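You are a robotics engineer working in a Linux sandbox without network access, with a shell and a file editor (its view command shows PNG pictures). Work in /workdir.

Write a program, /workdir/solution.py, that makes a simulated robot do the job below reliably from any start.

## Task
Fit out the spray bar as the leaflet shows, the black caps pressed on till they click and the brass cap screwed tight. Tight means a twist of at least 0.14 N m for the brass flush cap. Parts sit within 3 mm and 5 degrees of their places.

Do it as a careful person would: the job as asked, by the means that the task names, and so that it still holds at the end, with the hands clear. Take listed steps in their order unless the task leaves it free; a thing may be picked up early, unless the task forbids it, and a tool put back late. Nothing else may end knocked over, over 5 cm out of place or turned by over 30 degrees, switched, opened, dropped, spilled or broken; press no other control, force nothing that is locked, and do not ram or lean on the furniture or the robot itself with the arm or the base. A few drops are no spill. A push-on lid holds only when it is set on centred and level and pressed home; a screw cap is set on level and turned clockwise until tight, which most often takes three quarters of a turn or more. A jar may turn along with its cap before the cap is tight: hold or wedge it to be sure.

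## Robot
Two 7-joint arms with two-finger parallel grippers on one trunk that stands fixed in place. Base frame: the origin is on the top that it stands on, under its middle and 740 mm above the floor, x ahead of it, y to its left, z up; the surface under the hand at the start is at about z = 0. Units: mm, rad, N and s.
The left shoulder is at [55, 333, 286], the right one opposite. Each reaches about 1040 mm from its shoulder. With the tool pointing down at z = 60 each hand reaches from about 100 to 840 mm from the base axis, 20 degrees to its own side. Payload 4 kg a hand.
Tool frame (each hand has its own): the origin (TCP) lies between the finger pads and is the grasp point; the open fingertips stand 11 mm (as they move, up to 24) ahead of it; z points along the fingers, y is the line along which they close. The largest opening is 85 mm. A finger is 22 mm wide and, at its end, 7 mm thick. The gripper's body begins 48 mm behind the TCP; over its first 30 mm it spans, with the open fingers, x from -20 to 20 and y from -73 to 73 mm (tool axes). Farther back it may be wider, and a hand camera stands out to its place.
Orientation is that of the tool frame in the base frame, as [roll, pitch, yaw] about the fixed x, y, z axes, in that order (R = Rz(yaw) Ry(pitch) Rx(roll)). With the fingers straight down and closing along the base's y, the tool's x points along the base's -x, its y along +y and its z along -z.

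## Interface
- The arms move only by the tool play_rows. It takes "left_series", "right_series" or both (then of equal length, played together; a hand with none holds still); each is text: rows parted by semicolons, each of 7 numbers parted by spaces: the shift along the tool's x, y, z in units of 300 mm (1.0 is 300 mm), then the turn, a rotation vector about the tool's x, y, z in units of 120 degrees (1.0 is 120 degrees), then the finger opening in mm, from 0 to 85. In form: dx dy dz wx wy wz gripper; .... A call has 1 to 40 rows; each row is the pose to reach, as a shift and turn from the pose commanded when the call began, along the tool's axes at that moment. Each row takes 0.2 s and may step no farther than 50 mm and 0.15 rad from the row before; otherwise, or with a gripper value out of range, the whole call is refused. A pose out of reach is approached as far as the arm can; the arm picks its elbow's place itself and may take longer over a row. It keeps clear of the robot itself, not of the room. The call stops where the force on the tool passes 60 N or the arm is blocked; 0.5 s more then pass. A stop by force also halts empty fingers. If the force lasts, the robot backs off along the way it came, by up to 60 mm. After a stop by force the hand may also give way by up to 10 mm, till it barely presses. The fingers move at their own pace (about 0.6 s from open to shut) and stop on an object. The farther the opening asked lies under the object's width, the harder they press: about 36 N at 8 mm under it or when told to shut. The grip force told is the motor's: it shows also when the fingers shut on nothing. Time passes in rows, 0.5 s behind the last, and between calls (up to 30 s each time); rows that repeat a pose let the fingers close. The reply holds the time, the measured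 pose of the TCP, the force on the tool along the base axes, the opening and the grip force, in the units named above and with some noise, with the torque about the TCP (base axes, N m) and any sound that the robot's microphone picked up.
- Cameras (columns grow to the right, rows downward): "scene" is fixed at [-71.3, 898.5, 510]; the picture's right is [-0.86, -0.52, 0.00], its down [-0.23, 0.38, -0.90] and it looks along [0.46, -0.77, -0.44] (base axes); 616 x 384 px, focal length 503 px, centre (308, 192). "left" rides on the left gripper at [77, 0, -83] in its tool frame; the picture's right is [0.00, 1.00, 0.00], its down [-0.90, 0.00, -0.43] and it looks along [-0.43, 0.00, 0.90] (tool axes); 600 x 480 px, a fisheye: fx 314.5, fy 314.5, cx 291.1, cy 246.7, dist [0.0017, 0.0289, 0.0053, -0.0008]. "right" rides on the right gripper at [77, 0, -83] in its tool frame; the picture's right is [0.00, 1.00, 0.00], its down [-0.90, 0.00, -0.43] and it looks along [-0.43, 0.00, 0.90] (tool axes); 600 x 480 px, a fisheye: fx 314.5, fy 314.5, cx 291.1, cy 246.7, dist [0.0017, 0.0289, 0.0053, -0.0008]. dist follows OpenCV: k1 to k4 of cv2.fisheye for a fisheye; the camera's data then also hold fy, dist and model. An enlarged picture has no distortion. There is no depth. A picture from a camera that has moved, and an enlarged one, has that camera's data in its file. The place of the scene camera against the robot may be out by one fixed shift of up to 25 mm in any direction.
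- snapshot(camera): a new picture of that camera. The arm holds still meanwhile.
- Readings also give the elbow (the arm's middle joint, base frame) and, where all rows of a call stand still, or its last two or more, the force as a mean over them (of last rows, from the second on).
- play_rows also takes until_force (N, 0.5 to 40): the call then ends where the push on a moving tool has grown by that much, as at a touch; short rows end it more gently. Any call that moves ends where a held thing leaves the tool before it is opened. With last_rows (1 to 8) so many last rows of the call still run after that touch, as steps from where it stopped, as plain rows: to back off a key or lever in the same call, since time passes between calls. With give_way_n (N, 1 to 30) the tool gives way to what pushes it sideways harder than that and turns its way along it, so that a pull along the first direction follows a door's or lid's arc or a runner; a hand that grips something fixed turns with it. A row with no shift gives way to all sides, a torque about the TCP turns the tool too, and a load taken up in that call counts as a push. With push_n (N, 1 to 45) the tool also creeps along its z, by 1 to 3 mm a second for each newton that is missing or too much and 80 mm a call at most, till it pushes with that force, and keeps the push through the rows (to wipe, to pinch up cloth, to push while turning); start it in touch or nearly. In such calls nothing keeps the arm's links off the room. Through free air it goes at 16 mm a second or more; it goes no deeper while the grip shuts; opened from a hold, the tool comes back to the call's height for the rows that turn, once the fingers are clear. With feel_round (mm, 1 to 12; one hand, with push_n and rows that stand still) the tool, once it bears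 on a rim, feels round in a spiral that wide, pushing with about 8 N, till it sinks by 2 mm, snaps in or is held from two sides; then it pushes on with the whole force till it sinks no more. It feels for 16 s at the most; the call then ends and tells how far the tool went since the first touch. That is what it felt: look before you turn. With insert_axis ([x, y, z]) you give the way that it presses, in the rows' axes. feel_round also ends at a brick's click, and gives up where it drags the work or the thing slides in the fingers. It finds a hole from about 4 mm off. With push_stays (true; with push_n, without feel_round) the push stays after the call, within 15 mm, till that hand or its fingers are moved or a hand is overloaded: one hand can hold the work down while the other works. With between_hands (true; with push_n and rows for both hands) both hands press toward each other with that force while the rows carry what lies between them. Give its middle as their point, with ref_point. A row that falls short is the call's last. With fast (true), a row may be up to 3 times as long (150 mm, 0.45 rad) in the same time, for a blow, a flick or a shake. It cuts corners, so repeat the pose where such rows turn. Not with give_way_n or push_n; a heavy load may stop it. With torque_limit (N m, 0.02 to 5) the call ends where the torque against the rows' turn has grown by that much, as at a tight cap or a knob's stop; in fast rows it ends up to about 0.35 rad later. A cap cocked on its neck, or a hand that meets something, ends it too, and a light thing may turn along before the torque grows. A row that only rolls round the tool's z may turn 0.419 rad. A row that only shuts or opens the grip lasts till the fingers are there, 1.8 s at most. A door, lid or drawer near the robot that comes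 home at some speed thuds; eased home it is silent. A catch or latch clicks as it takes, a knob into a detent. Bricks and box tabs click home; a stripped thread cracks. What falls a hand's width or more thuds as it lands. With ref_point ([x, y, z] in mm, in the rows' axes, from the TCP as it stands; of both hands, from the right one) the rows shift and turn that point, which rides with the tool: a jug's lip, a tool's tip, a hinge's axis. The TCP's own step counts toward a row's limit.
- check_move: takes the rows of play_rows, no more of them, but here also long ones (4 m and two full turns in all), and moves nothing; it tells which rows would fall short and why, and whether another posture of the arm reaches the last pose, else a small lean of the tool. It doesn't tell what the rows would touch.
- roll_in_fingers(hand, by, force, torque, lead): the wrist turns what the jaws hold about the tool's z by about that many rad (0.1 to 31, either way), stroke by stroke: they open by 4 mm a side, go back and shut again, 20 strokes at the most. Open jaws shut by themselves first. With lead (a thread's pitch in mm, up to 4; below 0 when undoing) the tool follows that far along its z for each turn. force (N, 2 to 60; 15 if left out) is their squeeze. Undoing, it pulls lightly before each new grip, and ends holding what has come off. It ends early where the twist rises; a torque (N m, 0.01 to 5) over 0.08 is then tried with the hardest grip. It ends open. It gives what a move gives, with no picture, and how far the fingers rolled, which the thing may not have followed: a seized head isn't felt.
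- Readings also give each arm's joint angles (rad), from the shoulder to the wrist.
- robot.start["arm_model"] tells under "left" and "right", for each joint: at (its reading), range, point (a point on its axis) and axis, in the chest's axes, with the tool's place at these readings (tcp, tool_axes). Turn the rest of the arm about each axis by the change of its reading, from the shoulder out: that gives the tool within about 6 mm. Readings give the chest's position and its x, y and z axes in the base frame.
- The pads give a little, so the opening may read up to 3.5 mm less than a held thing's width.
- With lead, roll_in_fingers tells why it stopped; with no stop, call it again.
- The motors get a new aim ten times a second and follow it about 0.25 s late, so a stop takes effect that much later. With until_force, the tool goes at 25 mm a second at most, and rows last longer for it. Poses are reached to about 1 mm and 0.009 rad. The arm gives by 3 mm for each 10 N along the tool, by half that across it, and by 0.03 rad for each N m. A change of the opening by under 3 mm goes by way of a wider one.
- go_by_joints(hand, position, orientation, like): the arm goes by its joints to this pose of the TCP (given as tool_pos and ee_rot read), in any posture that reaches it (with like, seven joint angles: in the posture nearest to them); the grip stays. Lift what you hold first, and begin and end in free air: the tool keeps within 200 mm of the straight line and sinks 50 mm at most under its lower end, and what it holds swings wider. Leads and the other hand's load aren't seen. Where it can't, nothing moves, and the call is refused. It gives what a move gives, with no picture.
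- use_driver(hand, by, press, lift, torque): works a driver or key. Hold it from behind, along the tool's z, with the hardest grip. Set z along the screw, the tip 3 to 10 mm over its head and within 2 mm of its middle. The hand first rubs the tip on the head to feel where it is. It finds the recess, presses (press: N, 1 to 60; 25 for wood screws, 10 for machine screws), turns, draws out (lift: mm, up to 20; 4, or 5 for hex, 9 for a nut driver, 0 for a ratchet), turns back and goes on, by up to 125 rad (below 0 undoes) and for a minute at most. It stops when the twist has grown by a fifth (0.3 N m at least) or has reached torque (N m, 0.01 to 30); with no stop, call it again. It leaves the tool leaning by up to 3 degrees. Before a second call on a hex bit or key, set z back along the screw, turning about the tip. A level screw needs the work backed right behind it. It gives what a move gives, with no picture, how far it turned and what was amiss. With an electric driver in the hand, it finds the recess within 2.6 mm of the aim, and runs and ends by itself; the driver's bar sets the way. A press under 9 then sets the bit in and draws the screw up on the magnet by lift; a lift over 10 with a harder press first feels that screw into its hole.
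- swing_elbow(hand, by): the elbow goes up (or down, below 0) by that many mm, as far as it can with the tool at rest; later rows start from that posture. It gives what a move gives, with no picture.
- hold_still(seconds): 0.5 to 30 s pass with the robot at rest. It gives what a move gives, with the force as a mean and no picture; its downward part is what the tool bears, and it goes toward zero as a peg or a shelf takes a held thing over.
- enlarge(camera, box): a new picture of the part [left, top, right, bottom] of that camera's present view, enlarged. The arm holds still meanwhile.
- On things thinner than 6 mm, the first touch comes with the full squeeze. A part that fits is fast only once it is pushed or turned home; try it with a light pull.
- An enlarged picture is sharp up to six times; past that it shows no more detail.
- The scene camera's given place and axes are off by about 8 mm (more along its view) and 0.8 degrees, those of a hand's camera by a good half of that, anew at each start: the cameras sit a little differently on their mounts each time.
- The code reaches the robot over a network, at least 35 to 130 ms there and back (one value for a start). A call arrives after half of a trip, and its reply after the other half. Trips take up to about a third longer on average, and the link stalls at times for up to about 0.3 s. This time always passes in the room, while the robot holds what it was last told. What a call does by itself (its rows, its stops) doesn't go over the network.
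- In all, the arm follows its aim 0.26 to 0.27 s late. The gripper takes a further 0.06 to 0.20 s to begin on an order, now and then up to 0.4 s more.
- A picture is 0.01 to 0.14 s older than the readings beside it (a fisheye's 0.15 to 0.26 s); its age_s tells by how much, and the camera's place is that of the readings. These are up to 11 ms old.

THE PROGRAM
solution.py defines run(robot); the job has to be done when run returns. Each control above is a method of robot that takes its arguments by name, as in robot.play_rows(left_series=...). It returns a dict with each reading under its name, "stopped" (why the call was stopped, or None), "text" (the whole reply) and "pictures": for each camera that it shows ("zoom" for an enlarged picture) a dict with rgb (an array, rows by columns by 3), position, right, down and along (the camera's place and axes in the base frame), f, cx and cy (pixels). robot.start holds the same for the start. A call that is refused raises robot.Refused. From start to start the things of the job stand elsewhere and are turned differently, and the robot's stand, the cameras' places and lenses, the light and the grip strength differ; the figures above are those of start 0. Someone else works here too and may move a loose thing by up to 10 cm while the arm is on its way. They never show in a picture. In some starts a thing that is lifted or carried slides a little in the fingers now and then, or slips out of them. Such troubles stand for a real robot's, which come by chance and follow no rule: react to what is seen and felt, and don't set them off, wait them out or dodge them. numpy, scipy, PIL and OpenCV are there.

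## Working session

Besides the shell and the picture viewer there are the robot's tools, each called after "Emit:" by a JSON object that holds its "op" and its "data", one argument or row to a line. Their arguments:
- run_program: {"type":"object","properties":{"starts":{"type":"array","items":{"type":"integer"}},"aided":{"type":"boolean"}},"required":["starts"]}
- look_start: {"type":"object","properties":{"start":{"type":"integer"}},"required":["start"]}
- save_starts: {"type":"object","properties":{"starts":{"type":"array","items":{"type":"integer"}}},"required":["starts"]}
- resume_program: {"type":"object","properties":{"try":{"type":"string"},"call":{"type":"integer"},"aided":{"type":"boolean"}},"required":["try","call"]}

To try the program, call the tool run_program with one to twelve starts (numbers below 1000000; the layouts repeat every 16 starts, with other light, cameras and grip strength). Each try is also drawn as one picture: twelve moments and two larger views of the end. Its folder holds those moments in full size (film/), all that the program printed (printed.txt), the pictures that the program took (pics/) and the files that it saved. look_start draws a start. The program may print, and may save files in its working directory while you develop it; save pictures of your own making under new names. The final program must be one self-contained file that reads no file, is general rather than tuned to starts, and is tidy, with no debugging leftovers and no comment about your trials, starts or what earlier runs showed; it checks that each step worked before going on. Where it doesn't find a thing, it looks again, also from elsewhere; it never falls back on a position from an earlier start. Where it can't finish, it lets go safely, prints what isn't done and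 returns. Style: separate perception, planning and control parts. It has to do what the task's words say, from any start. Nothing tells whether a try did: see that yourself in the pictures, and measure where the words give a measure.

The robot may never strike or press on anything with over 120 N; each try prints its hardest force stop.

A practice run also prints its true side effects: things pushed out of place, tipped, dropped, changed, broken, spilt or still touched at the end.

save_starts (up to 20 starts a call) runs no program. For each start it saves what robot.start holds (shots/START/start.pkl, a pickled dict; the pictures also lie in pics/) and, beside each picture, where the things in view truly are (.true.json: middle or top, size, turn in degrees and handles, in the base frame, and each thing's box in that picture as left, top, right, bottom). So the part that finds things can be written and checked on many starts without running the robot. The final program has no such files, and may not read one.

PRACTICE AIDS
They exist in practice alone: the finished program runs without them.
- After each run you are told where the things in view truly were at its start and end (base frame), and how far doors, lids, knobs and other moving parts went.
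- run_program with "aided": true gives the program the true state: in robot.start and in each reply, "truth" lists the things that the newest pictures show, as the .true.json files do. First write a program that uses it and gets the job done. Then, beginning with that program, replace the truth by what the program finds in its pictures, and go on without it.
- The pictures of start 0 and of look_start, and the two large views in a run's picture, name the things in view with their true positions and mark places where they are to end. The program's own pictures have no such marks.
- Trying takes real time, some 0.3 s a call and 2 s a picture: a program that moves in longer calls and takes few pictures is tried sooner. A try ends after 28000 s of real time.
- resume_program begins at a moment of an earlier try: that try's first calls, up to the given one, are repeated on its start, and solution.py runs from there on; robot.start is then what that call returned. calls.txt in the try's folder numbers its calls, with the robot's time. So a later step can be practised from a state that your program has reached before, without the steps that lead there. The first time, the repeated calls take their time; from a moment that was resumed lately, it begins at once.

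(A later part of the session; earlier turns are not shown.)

View /workdir/view/scene0.png

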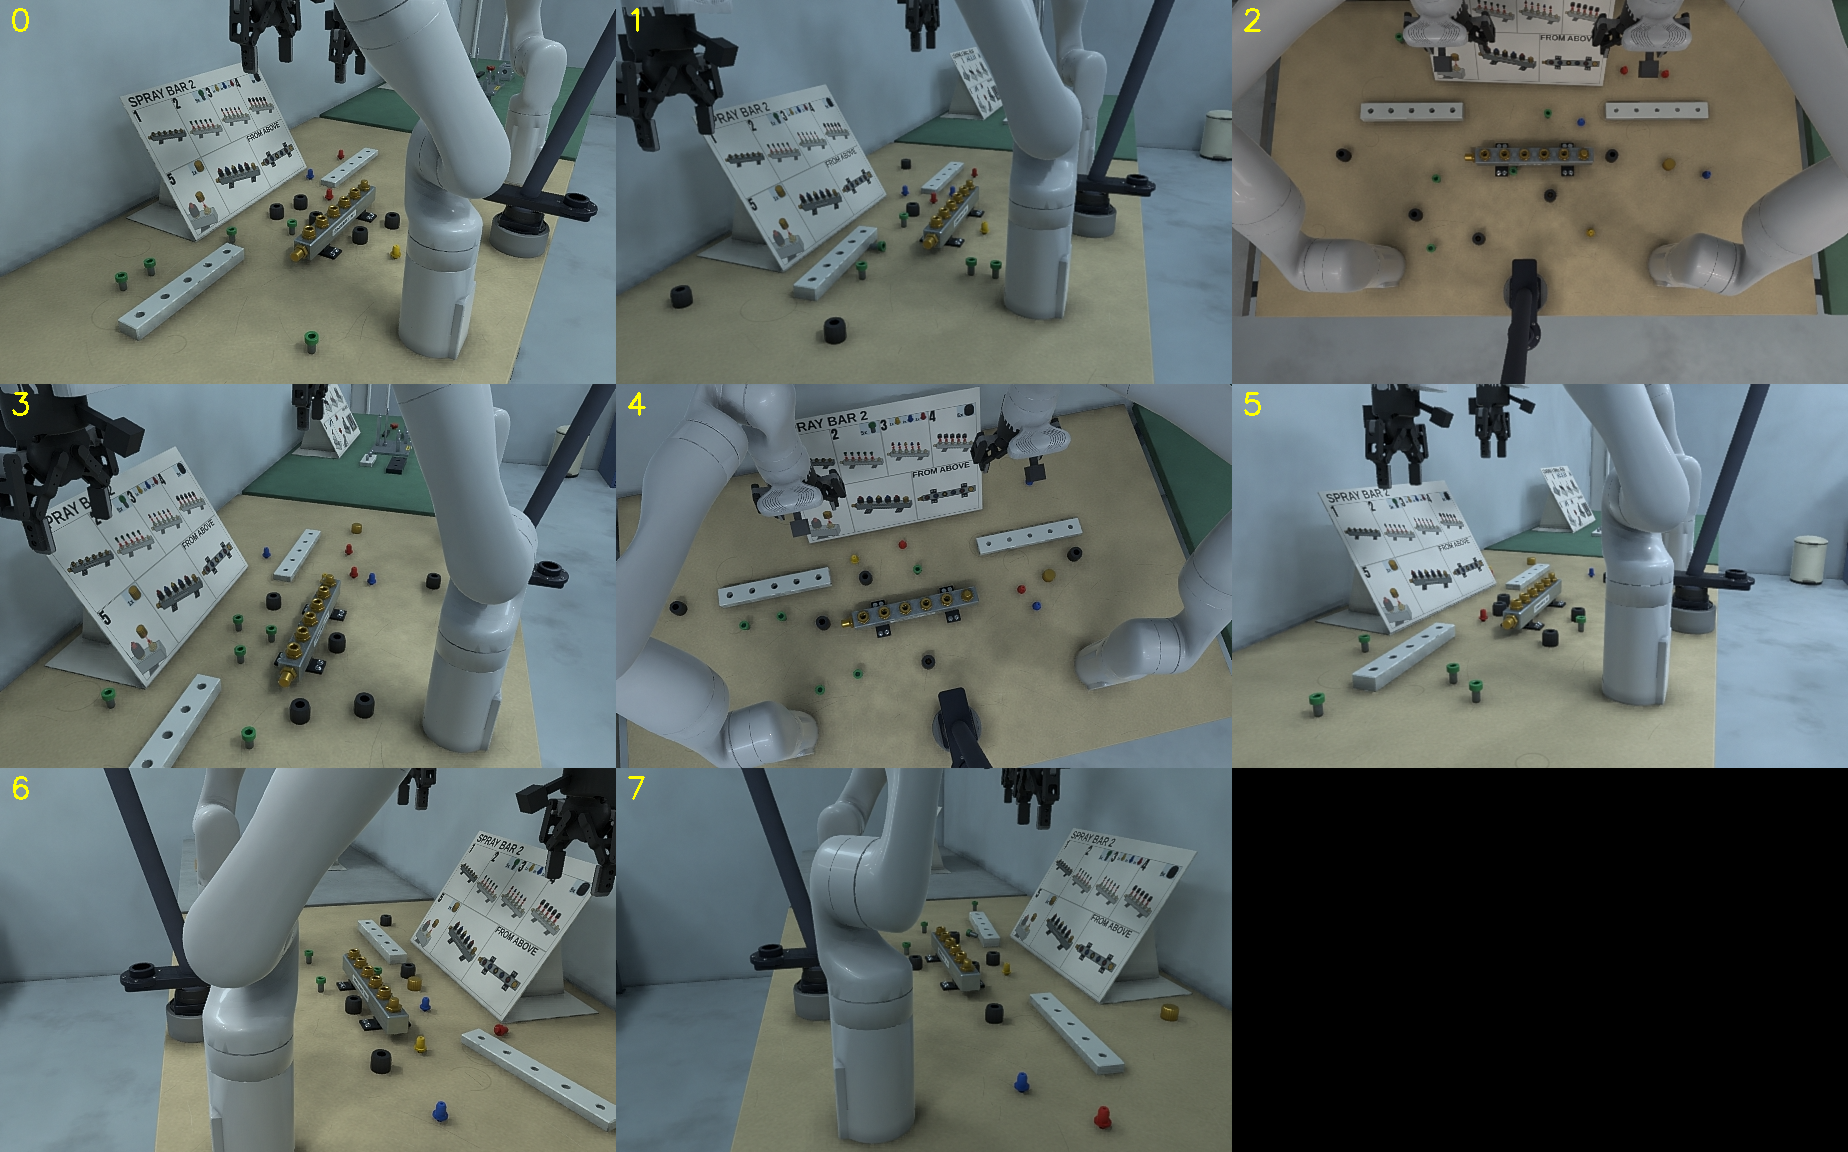

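View /workdir/view/scene1.png

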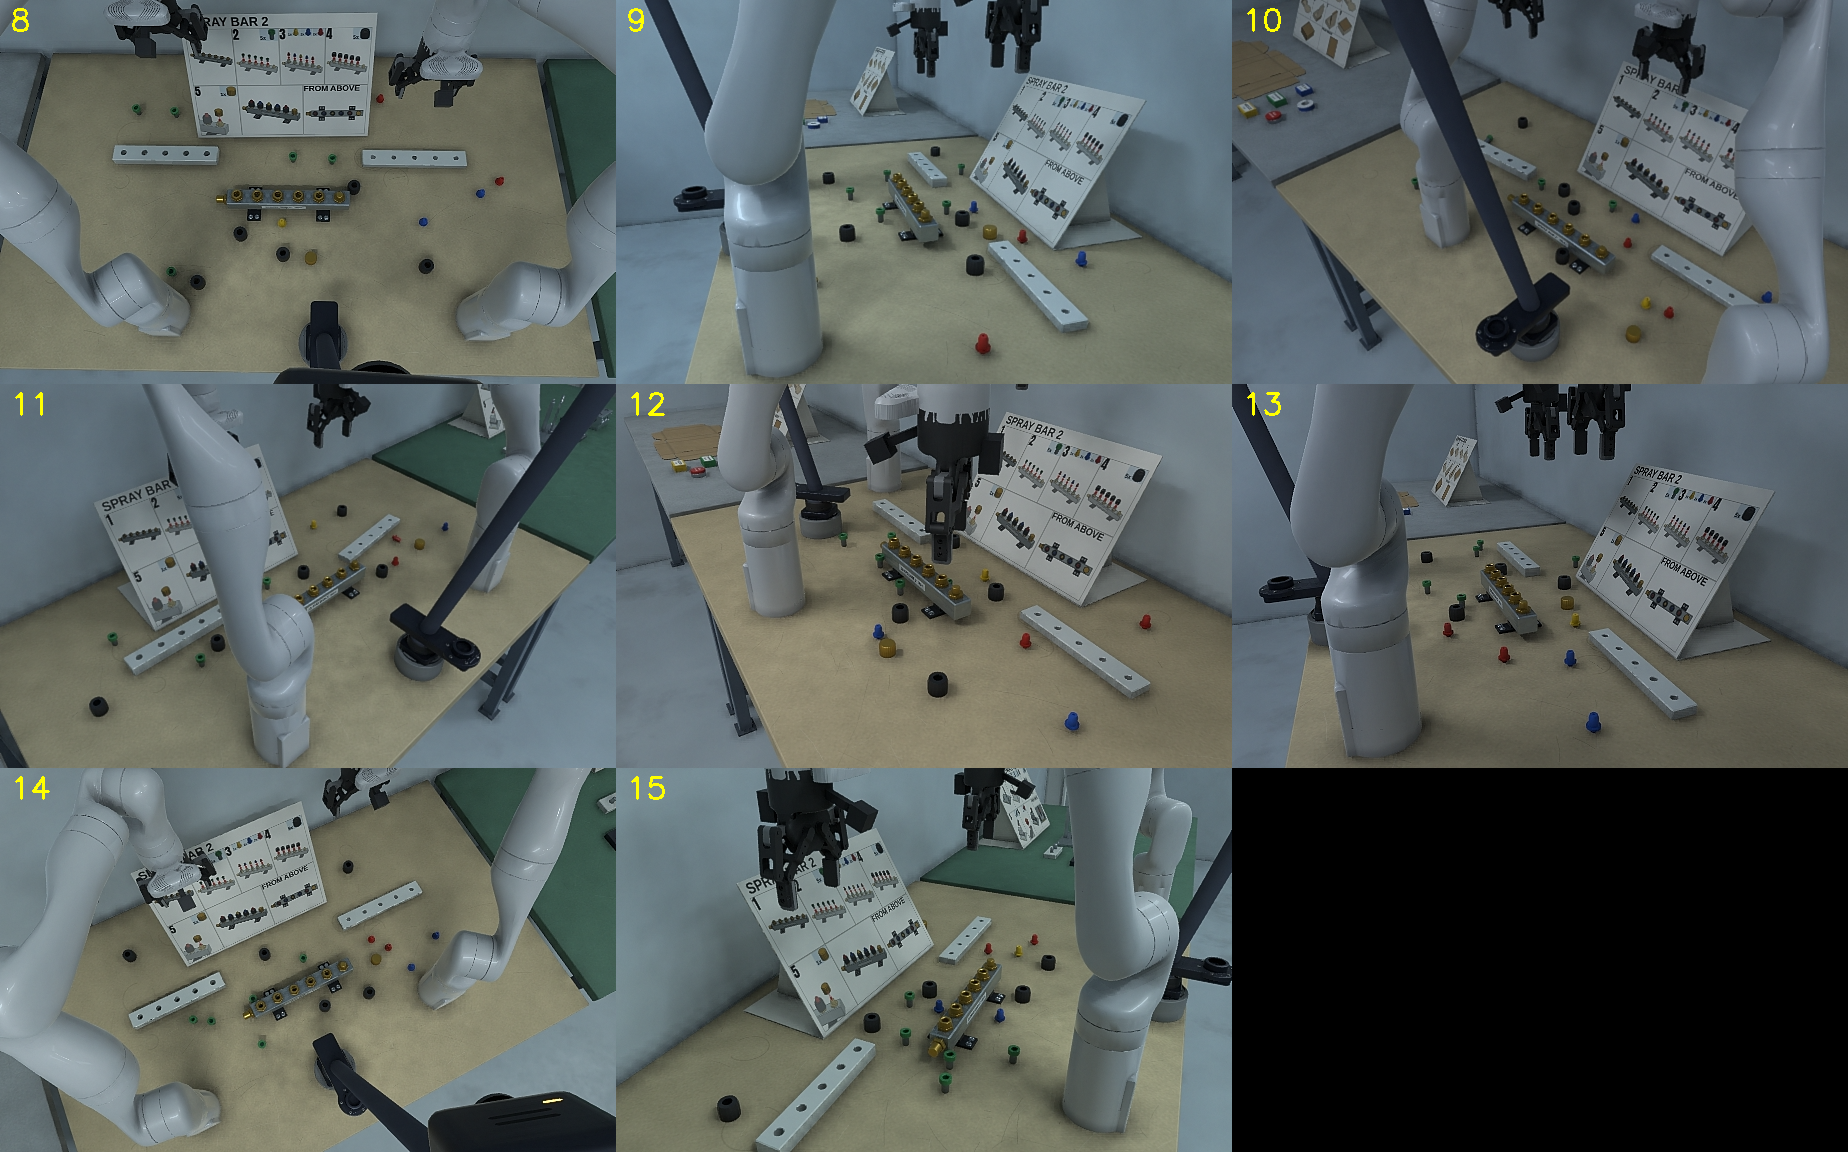

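```bash
cd /workdir; python3 -c "
import json,pickle
for i in range(16):
    T={}
    for c in ('scene','left','right'):
        for t in json.load(open(f'shots/{i}/pics/000_{c}.true.json'))['things']:
            T[(t['name'],tuple(t['centre']))]=t
    s=pickle.load(open(f'shots/{i}/start.pkl','rb'))
    print('START',i,len(T),s['left_tool_pos'],s['left_ee_rot'],s['right_tool_pos'],s['right_ee_rot'],s['chest position'],s['chest axes'][0], s['arm_model']['left']['point'][0],s['arm_model']['right']['point'][0])
    for k in sorted(T):
        t=T[k]
        print('   ',t['name'][:12],[int(v) for v in t['centre']], *( (t['tilt'],t['yaw'],t['size'],t['foot_top_z']) if t['tilt'] else ()),end=';')
    print()
"
```

```text
START 0 16 [359.0, 287.4, 359.2] [3.142, 0.0, -3.141] [375.5, -24.6, 279.4] [-3.142, 0.0, 3.141] [-0.1, 0.0, 285.8] [1.0, 0.0004, 0.0] [60.0, 330.0, -128.3] [60.0, -330.0, -128.3]
    blue nozzle  [222, -199, 13];    blue nozzle  [493, -62, 13];    brass flush  [252, -157, 11];    nozzle strai [192, 446, 15];    nozzle strai [389, 186, 15];    nozzle strai [472, 270, 15];    nozzle strai [524, 427, 15];    nozzle strai [532, 480, 15];    quick cap [232, 55, 13];    quick cap [263, 141, 13];    quick cap [366, 130, 13];    quick cap [435, 78, 13];    quick cap [455, 141, 13];    red nozzle t [399, 14, 13];    red nozzle t [490, -219, 13];    yellow nozzl [181, 162, 13];
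START 1 16 [480.5, 551.3, 284.9] [3.142, 0.0, -3.141] [373.7, -42.9, 357.8] [3.14, 0.0, -3.141] [0.0, 0.1, 285.8] [1.0, 0.0, 0.0] [60.0, 330.0, -128.3] [60.0, -330.0, -128.3]
    blue nozzle  [323, -97, 13];    blue nozzle  [435, -68, 13];    brass flush  [121, -223, 11];    nozzle strai [134, 269, 15];    nozzle strai [176, 272, 15];    nozzle strai [345, 346, 15];    nozzle strai [364, 115, 15];    nozzle strai [368, 236, 9] 79 96.0 [20.0, 20.0, 29.0] [-8.0, 25.0];    quick cap [126, 29, 13];    quick cap [304, 511, 13];    quick cap [371, 44, 13];    quick cap [522, -290, 13];    quick cap [574, 509, 13];    red nozzle t [313, -265, 13];    red nozzle t [351, -40, 13];    yellow nozzl [196, 96, 13];
START 2 16 [445.4, 113.8, 321.4] [3.141, 0.0, -3.141] [417.1, -193.7, 360.1] [3.14, 0.002, -3.141] [0.1, -0.0, 285.4] [1.0, 0.0004, 0.0] [60.0, 330.0, -128.3] [60.0, -330.0, -128.3]
    blue nozzle  [274, -433, 13];    blue nozzle  [407, -134, 13];    brass flush  [299, -344, 11];    nozzle strai [101, 220, 15];    nozzle strai [265, 213, 15];    nozzle strai [282, 30, 15];    nozzle strai [425, -53, 15];    nozzle strai [628, 319, 15];    quick cap [122, 111, 13];    quick cap [180, 262, 13];    quick cap [224, -57, 13];    quick cap [321, -206, 13];    quick cap [326, 444, 13];    red nozzle t [531, -347, 13];    red nozzle t [541, -244, 13];    yellow nozzl [136, -151, 13];
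START 3 16 [498.1, 487.8, 326.6] [3.141, 0.0, 3.142] [376.3, -2.1, 348.3] [-3.141, 0.0, 3.142] [-0.0, -0.1, 285.7] [1.0, 0.0, 0.0] [60.0, 330.0, -128.3] [60.0, -330.0, -128.3]
    blue nozzle  [246, -41, 13];    blue nozzle  [506, -90, 13];    brass flush  [332, -300, 11];    nozzle strai [330, 447, 15];    nozzle strai [383, 213, 15];    nozzle strai [413, 284, 15];    nozzle strai [453, 199, 15];    nozzle strai [558, 437, 15];    quick cap [118, -73, 13];    quick cap [192, 336, 13];    quick cap [266, 199, 13];    quick cap [280, 375, 13];    quick cap [418, 104, 13];    red nozzle t [289, -58, 13];    red nozzle t [324, -166, 13];    yellow nozzl [343, -10, 13];
START 4 16 [418.6, 190.6, 301.8] [3.141, 0.0, 3.142] [424.5, -177.3, 320.4] [3.14, 0.002, 3.141] [-0.0, 0.1, 285.8] [1.0, 0.0004, 0.0] [60.0, 330.0, -128.3] [60.0, -330.0, -128.3]
    blue nozzle  [218, -240, 13];    blue nozzle  [524, -310, 13];    brass flush  [281, -287, 11];    nozzle strai [136, 264, 15];    nozzle strai [152, 180, 15];    nozzle strai [309, 405, 15];    nozzle strai [312, 323, 15];    nozzle strai [355, 7, 15];    quick cap [146, 27, 13];    quick cap [281, 238, 13];    quick cap [318, -361, 13];    quick cap [364, 126, 13];    quick cap [382, 549, 13];    red nozzle t [263, -217, 13];    red nozzle t [427, 27, 13];    yellow nozzl [414, 143, 13];
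START 5 16 [466.1, 279.4, 293.8] [3.141, 0.002, -3.141] [452.5, -81.4, 336.2] [-3.141, 0.0, 3.141] [0.0, -0.1, 285.8] [1.0, 0.0, 0.0] [60.0, 330.0, -128.3] [60.0, -330.0, -128.3]
    blue nozzle  [115, -65, 13];    blue nozzle  [279, -343, 13];    brass flush  [492, -446, 11];    nozzle strai [197, 102, 15];    nozzle strai [265, 434, 15];    nozzle strai [323, 390, 15];    nozzle strai [445, 537, 15];    nozzle strai [527, 326, 15];    quick cap [219, 38, 13];    quick cap [223, -302, 13];    quick cap [233, 187, 13];    quick cap [388, 53, 13];    quick cap [405, -10, 13];    red nozzle t [402, 106, 13];    red nozzle t [531, -228, 13];    yellow nozzl [556, -274, 13];
START 6 16 [425.6, 174.1, 348.5] [-3.141, 0.0, 3.141] [496.0, -221.9, 288.5] [3.14, 0.002, -3.141] [0.0, -0.1, 286.0] [1.0, 0.0004, 0.0] [60.0, 330.0, -128.3] [60.0, -330.0, -128.3]
    blue nozzle  [301, -302, 13];    blue nozzle  [404, -15, 13];    brass flush  [421, 79, 11];    nozzle strai [144, 30, 15];    nozzle strai [234, 373, 15];    nozzle strai [236, 101, 15];    nozzle strai [242, 247, 15];    nozzle strai [354, 112, 21];    quick cap [115, 195, 13];    quick cap [264, -176, 13];    quick cap [276, 10, 13];    quick cap [431, 138, 13];    quick cap [500, 474, 13];    red nozzle t [109, -97, 13];    red nozzle t [493, -119, 9] 105 129.0 [20.0, 20.0, 26.0] [-8.0, 25.0];    yellow nozzl [340, -144, 13];
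START 7 16 [509.5, 483.2, 326.4] [3.141, 0.0, 3.141] [375.9, 17.1, 313.4] [-3.141, 0.0, 3.141] [-0.1, 0.0, 285.8] [1.0, 0.0, 0.0] [60.0, 330.0, -128.3] [60.0, -330.0, -128.3]
    blue nozzle  [131, 181, 13];    blue nozzle  [251, -309, 13];    brass flush  [570, -154, 11];    nozzle strai [95, 227, 15];    nozzle strai [188, 258, 15];    nozzle strai [260, 421, 15];    nozzle strai [371, 357, 9] 79 47.0 [20.0, 20.0, 29.0] [-4.0, 21.0];    nozzle strai [451, 618, 15];    quick cap [192, 167, 13];    quick cap [280, -104, 13];    quick cap [301, 108, 13];    quick cap [315, 325, 13];    quick cap [362, 159, 13];    red nozzle t [53, -79, 13];    red nozzle t [317, -397, 13];    yellow nozzl [369, 90, 13];
START 8 16 [465.1, 281.1, 371.2] [3.141, 0.001, -3.14] [423.5, -179.7, 309.0] [3.14, 0.002, -3.141] [-0.0, 0.0, 285.7] [1.0, 0.0004, 0.0] [60.0, 330.0, -128.3] [60.0, -330.0, -128.3]
    blue nozzle  [273, -230, 13];    blue nozzle  [346, -370, 13];    brass flush  [184, 27, 11];    nozzle strai [146, 330, 15];    nozzle strai [425, -21, 15];    nozzle strai [430, 73, 15];    nozzle strai [551, 372, 15];    nozzle strai [557, 468, 15];    quick cap [127, 273, 13];    quick cap [169, -228, 13];    quick cap [192, 89, 13];    quick cap [238, 187, 13];    quick cap [357, -72, 13];    red nozzle t [378, -419, 13];    red nozzle t [603, -145, 13];    yellow nozzl [266, 94, 13];
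START 9 16 [434.4, 327.1, 271.4] [3.141, 0.002, -3.14] [436.5, -145.1, 330.0] [3.14, 0.002, 3.141] [-0.0, -0.1, 286.0] [1.0, 0.0004, 0.0] [60.0, 330.0, -128.3] [60.0, -330.0, -128.3]
    blue nozzle  [456, 28, 13];    blue nozzle  [546, -241, 13];    brass flush  [441, -93, 11];    nozzle strai [209, 181, 15];    nozzle strai [253, 36, 15];    nozzle strai [319, 287, 15];    nozzle strai [397, 37, 15];    nozzle strai [521, 284, 15];    quick cap [172, 320, 13];    quick cap [177, -25, 13];    quick cap [365, -209, 13];    quick cap [411, -21, 13];    quick cap [510, 487, 13];    red nozzle t [300, -400, 13];    red nozzle t [490, -134, 13];    yellow nozzl [101, -174, 13];
START 10 16 [457.7, 503.7, 314.0] [3.141, 0.0, -3.141] [452.9, 80.3, 325.4] [3.14, 0.002, 3.141] [0.1, -0.1, 285.9] [1.0, 0.0, 0.0] [60.0, 330.0, -128.3] [60.0, -330.0, -128.3]
    blue nozzle  [383, -271, 13];    blue nozzle  [383, 46, 13];    brass flush  [132, -132, 11];    nozzle strai [95, 513, 15];    nozzle strai [162, 282, 15];    nozzle strai [314, 285, 15];    nozzle strai [354, 540, 8] 80 -72.0 [20.0, 20.0, 29.0] [-8.0, 25.0];    nozzle strai [375, 108, 15];    quick cap [178, 89, 13];    quick cap [226, 397, 13];    quick cap [311, 173, 13];    quick cap [342, 234, 13];    quick cap [484, 531, 13];    red nozzle t [217, -153, 13];    red nozzle t [308, 12, 13];    yellow nozzl [204, -110, 13];
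START 11 16 [417.5, 192.9, 311.3] [3.141, 0.0, 3.142] [431.0, -160.4, 304.4] [-3.142, 0.0, 3.141] [0.1, -0.3, 285.7] [1.0, 0.0, 0.0] [60.0, 330.0, -128.3] [60.0, -330.0, -128.3]
    blue nozzle  [239, -445, 13];    blue nozzle  [295, 42, 13];    brass flush  [241, -326, 11];    nozzle strai [298, 339, 15];    nozzle strai [318, 147, 15];    nozzle strai [375, 166, 15];    nozzle strai [390, 89, 15];    nozzle strai [472, 446, 15];    quick cap [235, -160, 13];    quick cap [317, 285, 13];    quick cap [338, 540, 13];    quick cap [366, -9, 13];    quick cap [496, -285, 13];    red nozzle t [236, -216, 13];    red nozzle t [301, -301, 9] 105 -126.0 [20.0, 20.0, 26.0] [-6.0, 23.0];    yellow nozzl [500, -172, 13];
START 12 16 [458.5, -33.5, 373.4] [3.142, 0.0, -3.141] [421.2, -531.0, 274.1] [3.141, 0.0, 3.141] [-0.1, -0.2, 285.8] [1.0, 0.0, 0.0] [60.0, 330.0, -128.3] [60.0, -330.0, -128.3]
    blue nozzle  [274, -388, 13];    blue nozzle  [595, -523, 13];    brass flush  [301, -424, 11];    leaflet [524, 5, 133];    nozzle strai [84, -67, 15];    nozzle strai [190, -36, 15];    nozzle strai [197, -145, 15];    nozzle strai [270, -241, 15];    nozzle strai [358, -216, 15];    quick cap [293, -323, 13];    quick cap [329, -7, 13];    quick cap [401, -493, 13];    quick cap [452, -208, 13];    red nozzle t [519, -354, 13];    red nozzle t [718, -248, 13];    yellow nozzl [422, -149, 13];
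START 13 16 [446.6, 109.9, 297.5] [3.142, 0.0, 3.142] [416.2, -195.8, 328.2] [3.139, 0.002, 3.141] [-0.0, -0.0, 285.9] [1.0, 0.0, 0.0] [60.0, 330.0, -128.3] [60.0, -330.0, -128.3]
    blue nozzle  [310, -425, 13];    blue nozzle  [349, -265, 13];    brass flush  [438, -50, 11];    nozzle strai [180, 142, 15];    nozzle strai [235, 30, 15];    nozzle strai [347, 370, 15];    nozzle strai [372, 428, 15];    nozzle strai [560, 177, 15];    quick cap [211, 382, 13];    quick cap [215, -16, 13];    quick cap [341, 135, 13];    quick cap [368, 203, 13];    quick cap [477, 56, 13];    red nozzle t [185, -87, 13];    red nozzle t [254, -214, 13];    yellow nozzl [415, -139, 13];
START 14 16 [440.5, 132.0, 304.9] [-3.141, 0.0, 3.141] [467.5, -277.5, 317.1] [3.141, 0.0, 3.141] [0.1, -0.0, 285.8] [1.0, 0.0004, 0.0] [60.0, 330.0, -128.3] [60.0, -330.0, -128.3]
    blue nozzle  [140, -305, 13];    blue nozzle  [188, -410, 13];    brass flush  [201, -232, 11];    nozzle strai [133, 133, 15];    nozzle strai [243, 223, 15];    nozzle strai [248, 105, 15];    nozzle strai [267, 262, 15];    nozzle strai [288, -58, 15];    quick cap [130, -170, 13];    quick cap [151, -52, 13];    quick cap [348, 27, 13];    quick cap [480, -297, 13];    quick cap [508, 352, 13];    red nozzle t [217, -278, 13];    red nozzle t [257, -249, 13];    yellow nozzl [127, -450, 13];
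START 15 16 [438.0, 451.5, 325.2] [3.141, 0.002, -3.141] [376.1, -15.0, 284.3] [3.142, 0.0, -3.142] [0.1, 0.2, 285.8] [1.0, 0.0004, 0.0] [60.0, 330.0, -128.3] [60.0, -330.0, -128.3]
    blue nozzle  [257, 171, 13];    blue nozzle  [371, 191, 13];    brass flush  [566, -141, 11];    nozzle strai [200, 276, 15];    nozzle strai [274, 388, 15];    nozzle strai [289, 334, 15];    nozzle strai [383, 307, 15];    nozzle strai [431, 196, 15];    quick cap [226, -73, 13];    quick cap [240, 79, 13];    quick cap [414, 141, 13];    quick cap [460, 291, 13];    quick cap [538, 567, 13];    red nozzle t [284, -173, 13];    red nozzle t [367, -81, 13];    yellow nozzl [301, -98, 13];
```

View /workdir/view/right0.png

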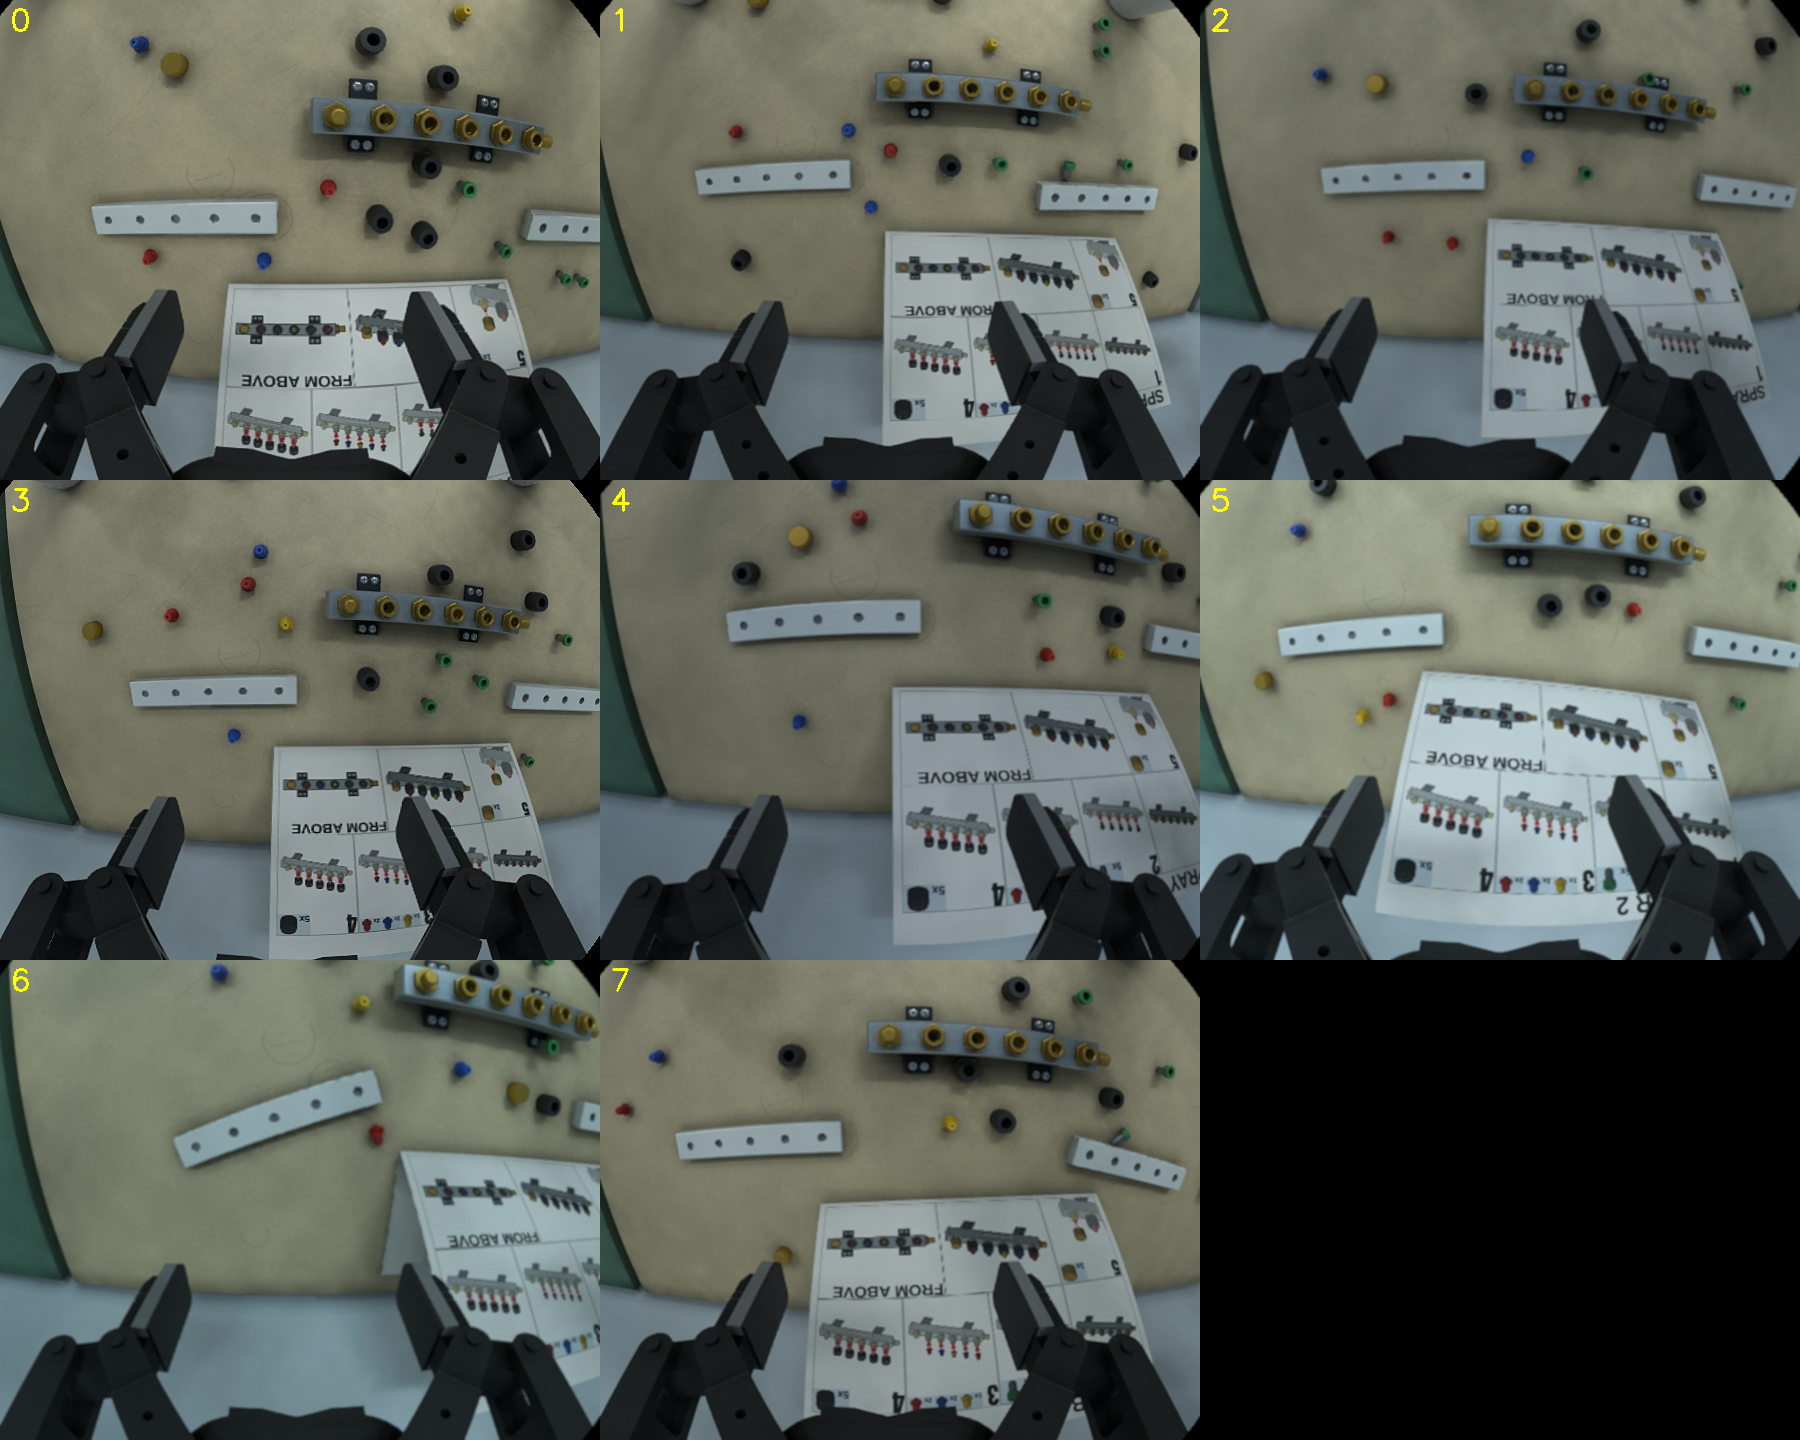

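```bash
cd /workdir; cat > dev/base.py <<'EOF'
import numpy as np, cv2, pickle
from scipy.spatial.transform import Rotation as Rot

def down(yaw=0.0):
    return Rot.from_euler('z', yaw).as_matrix() @ np.diag([-1.0, 1.0, -1.0])

class Arm:
    def __init__(s, robot, name):
        s.robot, s.name = robot, name
        s.take(robot.start); s.p = s.pos.copy(); s.R = s.rot.copy(); s.g = 85.0
    def take(s, r):
        n = s.name
        s.pos = np.array(r[n+'_tool_pos'], float)
        s.rot = Rot.from_euler('xyz', r[n+'_ee_rot']).as_matrix()
        s.force = np.array(r[n+'_force']); s.width = r[n+'_grip_width']; s.r = r
    def rows(s, way, step=45, turn=0.14):
        rows = []; p0, R0 = s.p, s.R; g = s.g
        for w in way:
            p1 = np.array(w[0], float) if w[0] is not None else p0
            R1 = w[1] if len(w) > 1 and w[1] is not None else R0
            g = w[2] if len(w) > 2 and w[2] is not None else g
            st = w[3] if len(w) > 3 else step
            rv = Rot.from_matrix(R0.T @ R1).as_rotvec()
            n = max(1, int(np.ceil(max(np.linalg.norm(p1-p0)/st, np.linalg.norm(rv)/turn))))
            for i in range(1, n+1):
                rows.append((p0+(p1-p0)*i/n, R0 @ Rot.from_rotvec(rv*i/n).as_matrix(), g))
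            p0, R0 = p1, R1
        return rows
    def text(s, rows):
        out = []
        for p, R, g in rows:
            d = s.R.T @ (p - s.p)/300; w = Rot.from_matrix(s.R.T @ R).as_rotvec()/np.radians(120)
            out.append(' '.join('%.6f' % v for v in (*d, *w)) + ' %.2f' % g)
        return '; '.join(out)
    def go(s, *way, **kw):
        rows = s.rows(way)
        while rows:
            part, rows = rows[:40], rows[40:]
            r = s.robot.play_rows(**{s.name+'_series': s.text(part)}, **kw)
            s.take(r); s.p, s.R, s.g = part[-1]
            if r['stopped']:
                print('STOP', r['stopped']); s.p = s.pos.copy(); break
        return r
EOF
cat > dev/e1.py <<'EOF'
def run(robot):
    L, R = Arm(robot,'left'), Arm(robot,'right')
    r = robot.enlarge(camera='scene', box=[180,5,385,140]); print(r['text']); print({k:(v if k!='rgb' else v.shape) for k,v in r['pictures']['zoom'].items()})
    r = L.go(([350,450,330],down()))
    print(r['text']); print(list(r.keys()), list(r['pictures']))
    Rt = Rot.from_euler('y', -0.6).as_matrix() @ down()
    r = R.go(([330,-100,300],down()), ([340,70,300],Rt))
    print(r['text'], R.p)
    r = robot.snapshot(camera='right')
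    for box in ([120,20,480,300],[130,20,310,160],[290,20,470,160],[130,140,310,280],[290,140,470,280]):
        r = robot.enlarge(camera='right', box=box); print({k:(v if k!='rgb' else v.shape) for k,v in r['pictures']['zoom'].items()})
    r = R.go(([330,50,130],down()))
    print(r['text'], R.p)
    r = robot.snapshot(camera='right')
    r = robot.enlarge(camera='right', box=[200,60,400,220])
    r = R.go(([290,-50,120],down(), 0))
    print(r['text'], R.p)
    r = robot.snapshot(camera='right')
    r = R.go(([380,-390,60],down(), 85))
    r = robot.snapshot(camera='right')
    r = robot.enlarge(camera='right', box=[200,100,400,260])
EOF
cat dev/base.py dev/e1.py > solution.py
```

```text
(no output)
```

Emit:
{"op": "run_program", "data": {
  "starts": [8],
  "aided": true
}}

```text
start 8: the program ran to its end; ended at 12 s after 17 calls; force stops 0; side effects: none; picture: runs/002_start8/film.png
truly, at the start (base frame, mm): nozzle strainer middle [557.0, 468.0, 15.0], turned 102.0 degrees; red nozzle tip middle [378.0, -419.0, 13.0], turned 29.0 degrees; nozzle strainer middle [551.0, 372.0, 15.0], turned -172.0 degrees; blue nozzle tip middle [346.0, -370.0, 13.0], turned 4.0 degrees; nozzle strainer middle [146.0, 330.0, 15.0], turned -116.0 degrees; yellow nozzle tip middle [266.0, 94.0, 13.0], turned 152.0 degrees; nozzle strainer middle [425.0, -21.0, 15.0], turned -153.0 degrees; blue nozzle tip middle [273.0, -230.0, 13.0], turned 130.0 degrees; nozzle strainer middle [430.0, 73.0, 15.0], turned 79.0 degrees; red nozzle tip middle [603.0, -145.0, 13.0], turned -82.0 degrees; quick cap middle [192.0, 89.0, 13.0], turned -60.0 degrees; quick cap middle [127.0, 273.0, 13.0], turned -106.0 degrees; quick cap middle [238.0, 187.0,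 13.0], turned 91.0 degrees; quick cap middle [357.0, -72.0, 13.0], turned 153.0 degrees; quick cap middle [169.0, -228.0, 13.0], turned -57.0 degrees; brass flush cap middle [184.0, 27.0, 11.0], turned 157.0 degrees
truly, at the end (base frame, mm): nozzle strainer middle [557.0, 468.0, 15.0], turned 102.0 degrees; red nozzle tip middle [378.0, -419.0, 13.0], turned 29.0 degrees; nozzle strainer middle [551.0, 372.0, 15.0], turned -172.0 degrees; blue nozzle tip middle [346.0, -370.0, 13.0], turned 4.0 degrees; nozzle strainer middle [146.0, 330.0, 15.0], turned -116.0 degrees; yellow nozzle tip middle [266.0, 94.0, 13.0], turned 152.0 degrees; nozzle strainer middle [425.0, -21.0, 15.0], turned -153.0 degrees; blue nozzle tip middle [273.0, -230.0, 13.0], turned 130.0 degrees; nozzle strainer middle [430.0, 73.0, 15.0], turned 79.0 degrees; red nozzle tip middle [603.0, -145.0, 13.0], turned -82.0 degrees; quick cap middle [192.0, 89.0, 13.0], turned -60.0 degrees; quick cap middle [127.0, 273.0, 13.0], turned -106.0 degrees; quick cap middle [238.0, 187.0, 13.0], turned 91.0 degrees; quick cap middle [357.0, -72.0, 13.0], turned 153.0 degrees; quick cap middle [169.0, -228.0, 13.0], turned -57.0 degrees; brass flush cap middle [184.0, 27.0, 11.0], turned 157.0 degrees
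1, 3.000e-04, 8.626e-01]), 'along': array([ 8.626e-01,  1.000e-04, -5.059e-01]), 'f': 794.6, 'cx': 542.3, 'cy': 794.0, 'age_s': 0.236, 'rgb': (600, 600, 3)}
{'position': array([232.3,  72.2, 325.1]), 'right': array([-2.e-04,  1.e+00, -2.e-04]), 'down': array([5.060e-01, 3.000e-04, 8.626e-01]), 'along': array([ 8.626e-01, -1.000e-04, -5.060e-01]), 'f': 767.9, 'cx': 2.9, 'cy': 786.6, 'age_s': 0.22, 'rgb': (600, 600, 3)}
{'position': array([232.4,  72.2, 325.1]), 'right': array([-1.e-04,  1.e+00, -3.e-04]), 'down': array([5.061e-01, 3.000e-04, 8.625e-01]), 'along': array([ 8.625e-01, -1.000e-04, -5.061e-01]), 'f': 927.4, 'cx': 541.8, 'cy': 425.4, 'age_s': 0.227, 'rgb': (600, 600, 3)}
{'position': array([232.3,  72.2, 325.1]), 'right': array([-2.e-04,  1.e+00, -3.e-04]), 'down': array([5.061e-01, 4.000e-04, 8.625e-01]), 'along': array([ 8.625e-01, -1.000e-04, -5.061e-01]), 'f': 898.9, 'cx': 3.0, 'cy': 424.3, 'age_s': 0.244, 'rgb': (600, 600, 3)}
t: 7.2
left_tool_pos: [352.1, 451.9, 330.6]
left_ee_rot: [-3.141, 0.002, -3.14]
left_force: [0.4, 0.5, 0.6]
left_wrist_torque: [-0.04, -0.01, 0.01]
left_grip_width: 85.2
left_grip_force: 0.1
left_joint angles: [-1.616, 0.391, -1.641, 1.735, 0.393, 1.443, 3.058]
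left_elbow: [42.5, 484.6, 677.1]
right_tool_pos: [329.0, 49.1, 128.8]
right_ee_rot: [-3.138, -0.001, 3.14]
right_force: [0.1, -0.2, -0.5]
right_wrist_torque: [0.01, -0.03, 0.02]
right_grip_width: 85.4
right_grip_force: 0.0
right_joint angles: [0.442, 0.733, -0.836, 1.684, 0.623, 1.016, 1.646]
right_elbow: [315.3, -216.6, 603.3]
right joints allow a turn about the tool's z of: [6.283, -1.745]
chest position: [-0.0, 0.0, 285.7]
chest axes: [[1.0, 0.0, 0.0], [0.0, 1.0, 0.0], [0.0, 0.0, 1.0]] [330.  50. 130.]
t: 8.8
left_tool_pos: [352.0, 451.8, 330.5]
left_ee_rot: [-3.14, 0.002, -3.14]
left_force: [-0.2, -0.7, -0.5]
left_wrist_torque: [-0.01, 0.02, -0.03]
left_grip_width: 85.2
left_grip_force: 0.1
left_joint angles: [-1.616, 0.391, -1.641, 1.735, 0.393, 1.443, 3.058]
left_elbow: [42.5, 484.6, 677.1]
right_tool_pos: [289.1, -50.1, 119.0]
right_ee_rot: [3.138, 0.0, 3.14]
right_force: [0.1, -0.6, -0.2]
right_wrist_torque: [0.02, 0.01, -0.05]
right_grip_width: 0.0
right_grip_force: 21.1
right_joint angles: [0.251, 0.574, -0.887, 2.042, 0.618, 0.81, 1.635]
right_elbow: [278.4, -281.6, 640.6]
right joints allow a turn about the tool's z of: [6.283, -2.094]
chest position: [-0.0, 0.0, 285.7]
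chest axes: [[1.0, 0.0, 0.0], [0.0, 1.0, 0.0], [0.0, 0.0, 1.0]] [290. -50. 120.]
```

```bash
cd /workdir; ls runs/002_start8 runs/002_start8/*/; head -c 2500 runs/002_start8/printed.txt; cat runs/002_start8/calls.txt | cut -c1-200; cat runs/002_start8/pics/001*json
```

```text
runs/002_start8:
calls.txt
film
film.png
pics
printed.txt
solution.py

runs/002_start8/film/:
00_0s.png
01_0s.png
02_5s.png
03_5s.png
04_5s.png
05_5s.png
06_12s.png
07_12s.png
08_12s.png
09_12s.png
10_12s.png
11_12s.png

runs/002_start8/pics/:
000_left.json
000_left.png
000_right.json
000_right.png
000_scene.json
000_scene.png
001_zoom.json
001_zoom.png
004_right.json
004_right.png
005_zoom.json
005_zoom.png
006_zoom.json
006_zoom.png
007_zoom.json
007_zoom.png
009_zoom.json
009_zoom.png
010_zoom.json
010_zoom.png
012_right.json
012_right.png
013_zoom.json
013_zoom.png
015_right.json
015_right.png
018_right.json
018_right.png
019_zoom.json
019_zoom.png
2.84 times; it has an f, cx and cy of its own
{'position': array([ -81. ,   34.4, 1075.8]), 'right': array([ 0.0114, -0.9999,  0.    ]), 'down': array([-0.9188, -0.0104, -0.3947]), 'along': array([ 0.3947,  0.0045, -0.9188]), 'f': 1375.0, 'cx': 380.5, 'cy': 531.9, 'age_s': 0.097, 'rgb': (384, 616, 3)}
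t: 1.9
left_tool_pos: [351.6, 452.3, 330.5]
left_ee_rot: [-3.138, 0.005, 3.141]
left_force: [-0.6, 0.5, -0.1]
left_wrist_torque: [-0.05, -0.05, 0.0]
left_grip_width: 85.2
left_grip_force: 0.0
left_joint angles: [-1.627, 0.394, -1.648, 1.738, 0.393, 1.44, 3.061]
left_elbow: [38.1, 484.8, 679.4]
right_tool_pos: [423.5, -179.7, 308.9]
right_ee_rot: [3.14, 0.0, -3.141]
right_force: [0.9, 0.0, 0.1]
right_wrist_torque: [0.01, -0.01, -0.01]
right_grip_width: 85.4
right_grip_force: 0.1
right_joint angles: [-0.215, 0.305, -0.806, 1.592, 0.223, 1.34, 2.522]
right_elbow: [177.4, -362.4, 689.3]
left joints allow a turn about the tool's z of: [0.698, -6.283]
chest position: [-0.0, 0.0, 285.7]
chest axes: [[1.0, 0.0001, 0.0], [-0.0001, 1.0, 0.0], [0.0, 0.0, 1.0]]
['stopped', 'text', 't', 'left_tool_pos', 'left_ee_rot', 'left_force', 'left_wrist_torque', 'left_grip_width', 'left_grip_force', 'left_joint angles', 'left_elbow', 'right_tool_pos', 'right_ee_rot', 'right_force', 'right_wrist_torque', 'right_grip_width', 'right_grip_force', 'right_joint angles', 'right_elbow', "left joints allow a turn about the tool's z of", 'chest position', 'chest axes', 'truth', 'pictures'] []
t: 4.3
left_tool_pos: [352.0, 451.9, 330.6]
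left_ee_rot: [-3.141, 0.002, -3.14]
left_force: [1.0, 0.6, -0.2]
left_wrist_torque: [0.02, 0.02, 0.03]
left_grip_width: 85.2
left_grip_force: 0.0
left_joint angles: [-1.614, 0.391, -1.641, 1.735, 0.393, 1.443, 3.058]
left_elbow: [42.5, 484.6, 677.1]
right_tool_pos: [342.0, 71.5, 300.0]
right_ee_rot: [-3.14, 0.595, 3.141]
right_force: [-0.6, 0.0, 0.8]
right_wrist_torque: [-0.01, -0.01, 0.0]
right_grip_width: 85.4
right_grip_force: 0.1
right_joint angles: [0.778, 0.412, -0.745, 1.662, 0.925, 1.269, 1.328]
right_elbow: [183.8, -221.5, 674.9]
right joints allow a turn about the tool's z of: [4.538, -1.92]
chest position: [-0.0, 0.0, 285.7]
chest axes: [[1.0, 0.0001, 0.0], [-0.0001, 1.0, 0.0], [0.0, 0.0, 1.0]] [340.  70. 300.]
{'position': array([232.3,  72.2, 325.1]), 'right': array([-2.e-04,  1.e+00, -1.e-04]), 'down': array([5.058e-01, 2.000e-04, 8.627e-01]), 'along': array([ 0.8627,  0.    , -0.5058]), 'f': 382.6, 'cx': 281.0, 'cy': 454.0, 'age_s': 0.252, 'rgb'1 0.1 s enlarge
2 1.9 s play_rows
3 4.3 s play_rows
4 4.4 s snapshot
5 4.8 s enlarge
6 4.9 s enlarge
7 5.1 s enlarge
8 5.2 s enlarge
9 5.4 s enlarge
10 7.2 s play_rows
11 7.3 s snapshot
12 7.5 s enlarge
13 8.8 s play_rows
14 8.9 s snapshot
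15 12.0 s play_rows
16 12.1 s snapshot
17 12.3 s enlarge
{"position": [-81.0, 34.4, 1075.8], "right": [0.0114, -0.9999, 0.0], "down": [-0.9188, -0.0104, -0.3947], "along": [0.3947, 0.0045, -0.9188], "f": 1375.0, "cx": 380.5, "cy": 531.9, "age_s": 0.097}
```

```bash
cd /workdir; cat > dev/mont.py <<'EOF'
import sys, numpy as np, cv2
def mont(files, out, cols=3, size=600, rot=False):
    ims=[]
    for f in files:
        im=cv2.imread(f) if isinstance(f,str) else f
        if rot: im=im[::-1,::-1].copy()
        s=size/max(im.shape[:2]); im=cv2.resize(im,None,fx=s,fy=s,interpolation=cv2.INTER_CUBIC if s>1 else cv2.INTER_AREA)
        if isinstance(f,str): cv2.putText(im,f.split('/')[-1][:-4],(4,16),0,0.5,(0,255,255),1)
        ims.append(im)
    H=max(i.shape[0] for i in ims); W=max(i.shape[1] for i in ims)
    rows=(len(ims)+cols-1)//cols
    o=np.zeros((rows*H,cols*W,3),np.uint8)
    for k,i in enumerate(ims): o[k//cols*H:k//cols*H+i.shape[0],k%cols*W:k%cols*W+i.shape[1]]=i
    cv2.imwrite(out,o)
if __name__=='__main__':
    a=sys.argv[1:]; mont(a[4:],a[0],int(a[1]),int(a[2]),a[3]=='r')
EOF
P=runs/002_start8/pics; python3 dev/mont.py view/a.png 2 700 r $P/010_zoom.png $P/009_zoom.png $P/007_zoom.png $P/006_zoom.png;  python3 dev/mont.py view/b.png 3 600 n $P/012_right.png $P/013_zoom.png $P/015_right.png $P/018_right.png $P/019_zoom.png $P/001_zoom.png
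```

```text
(no output)
```

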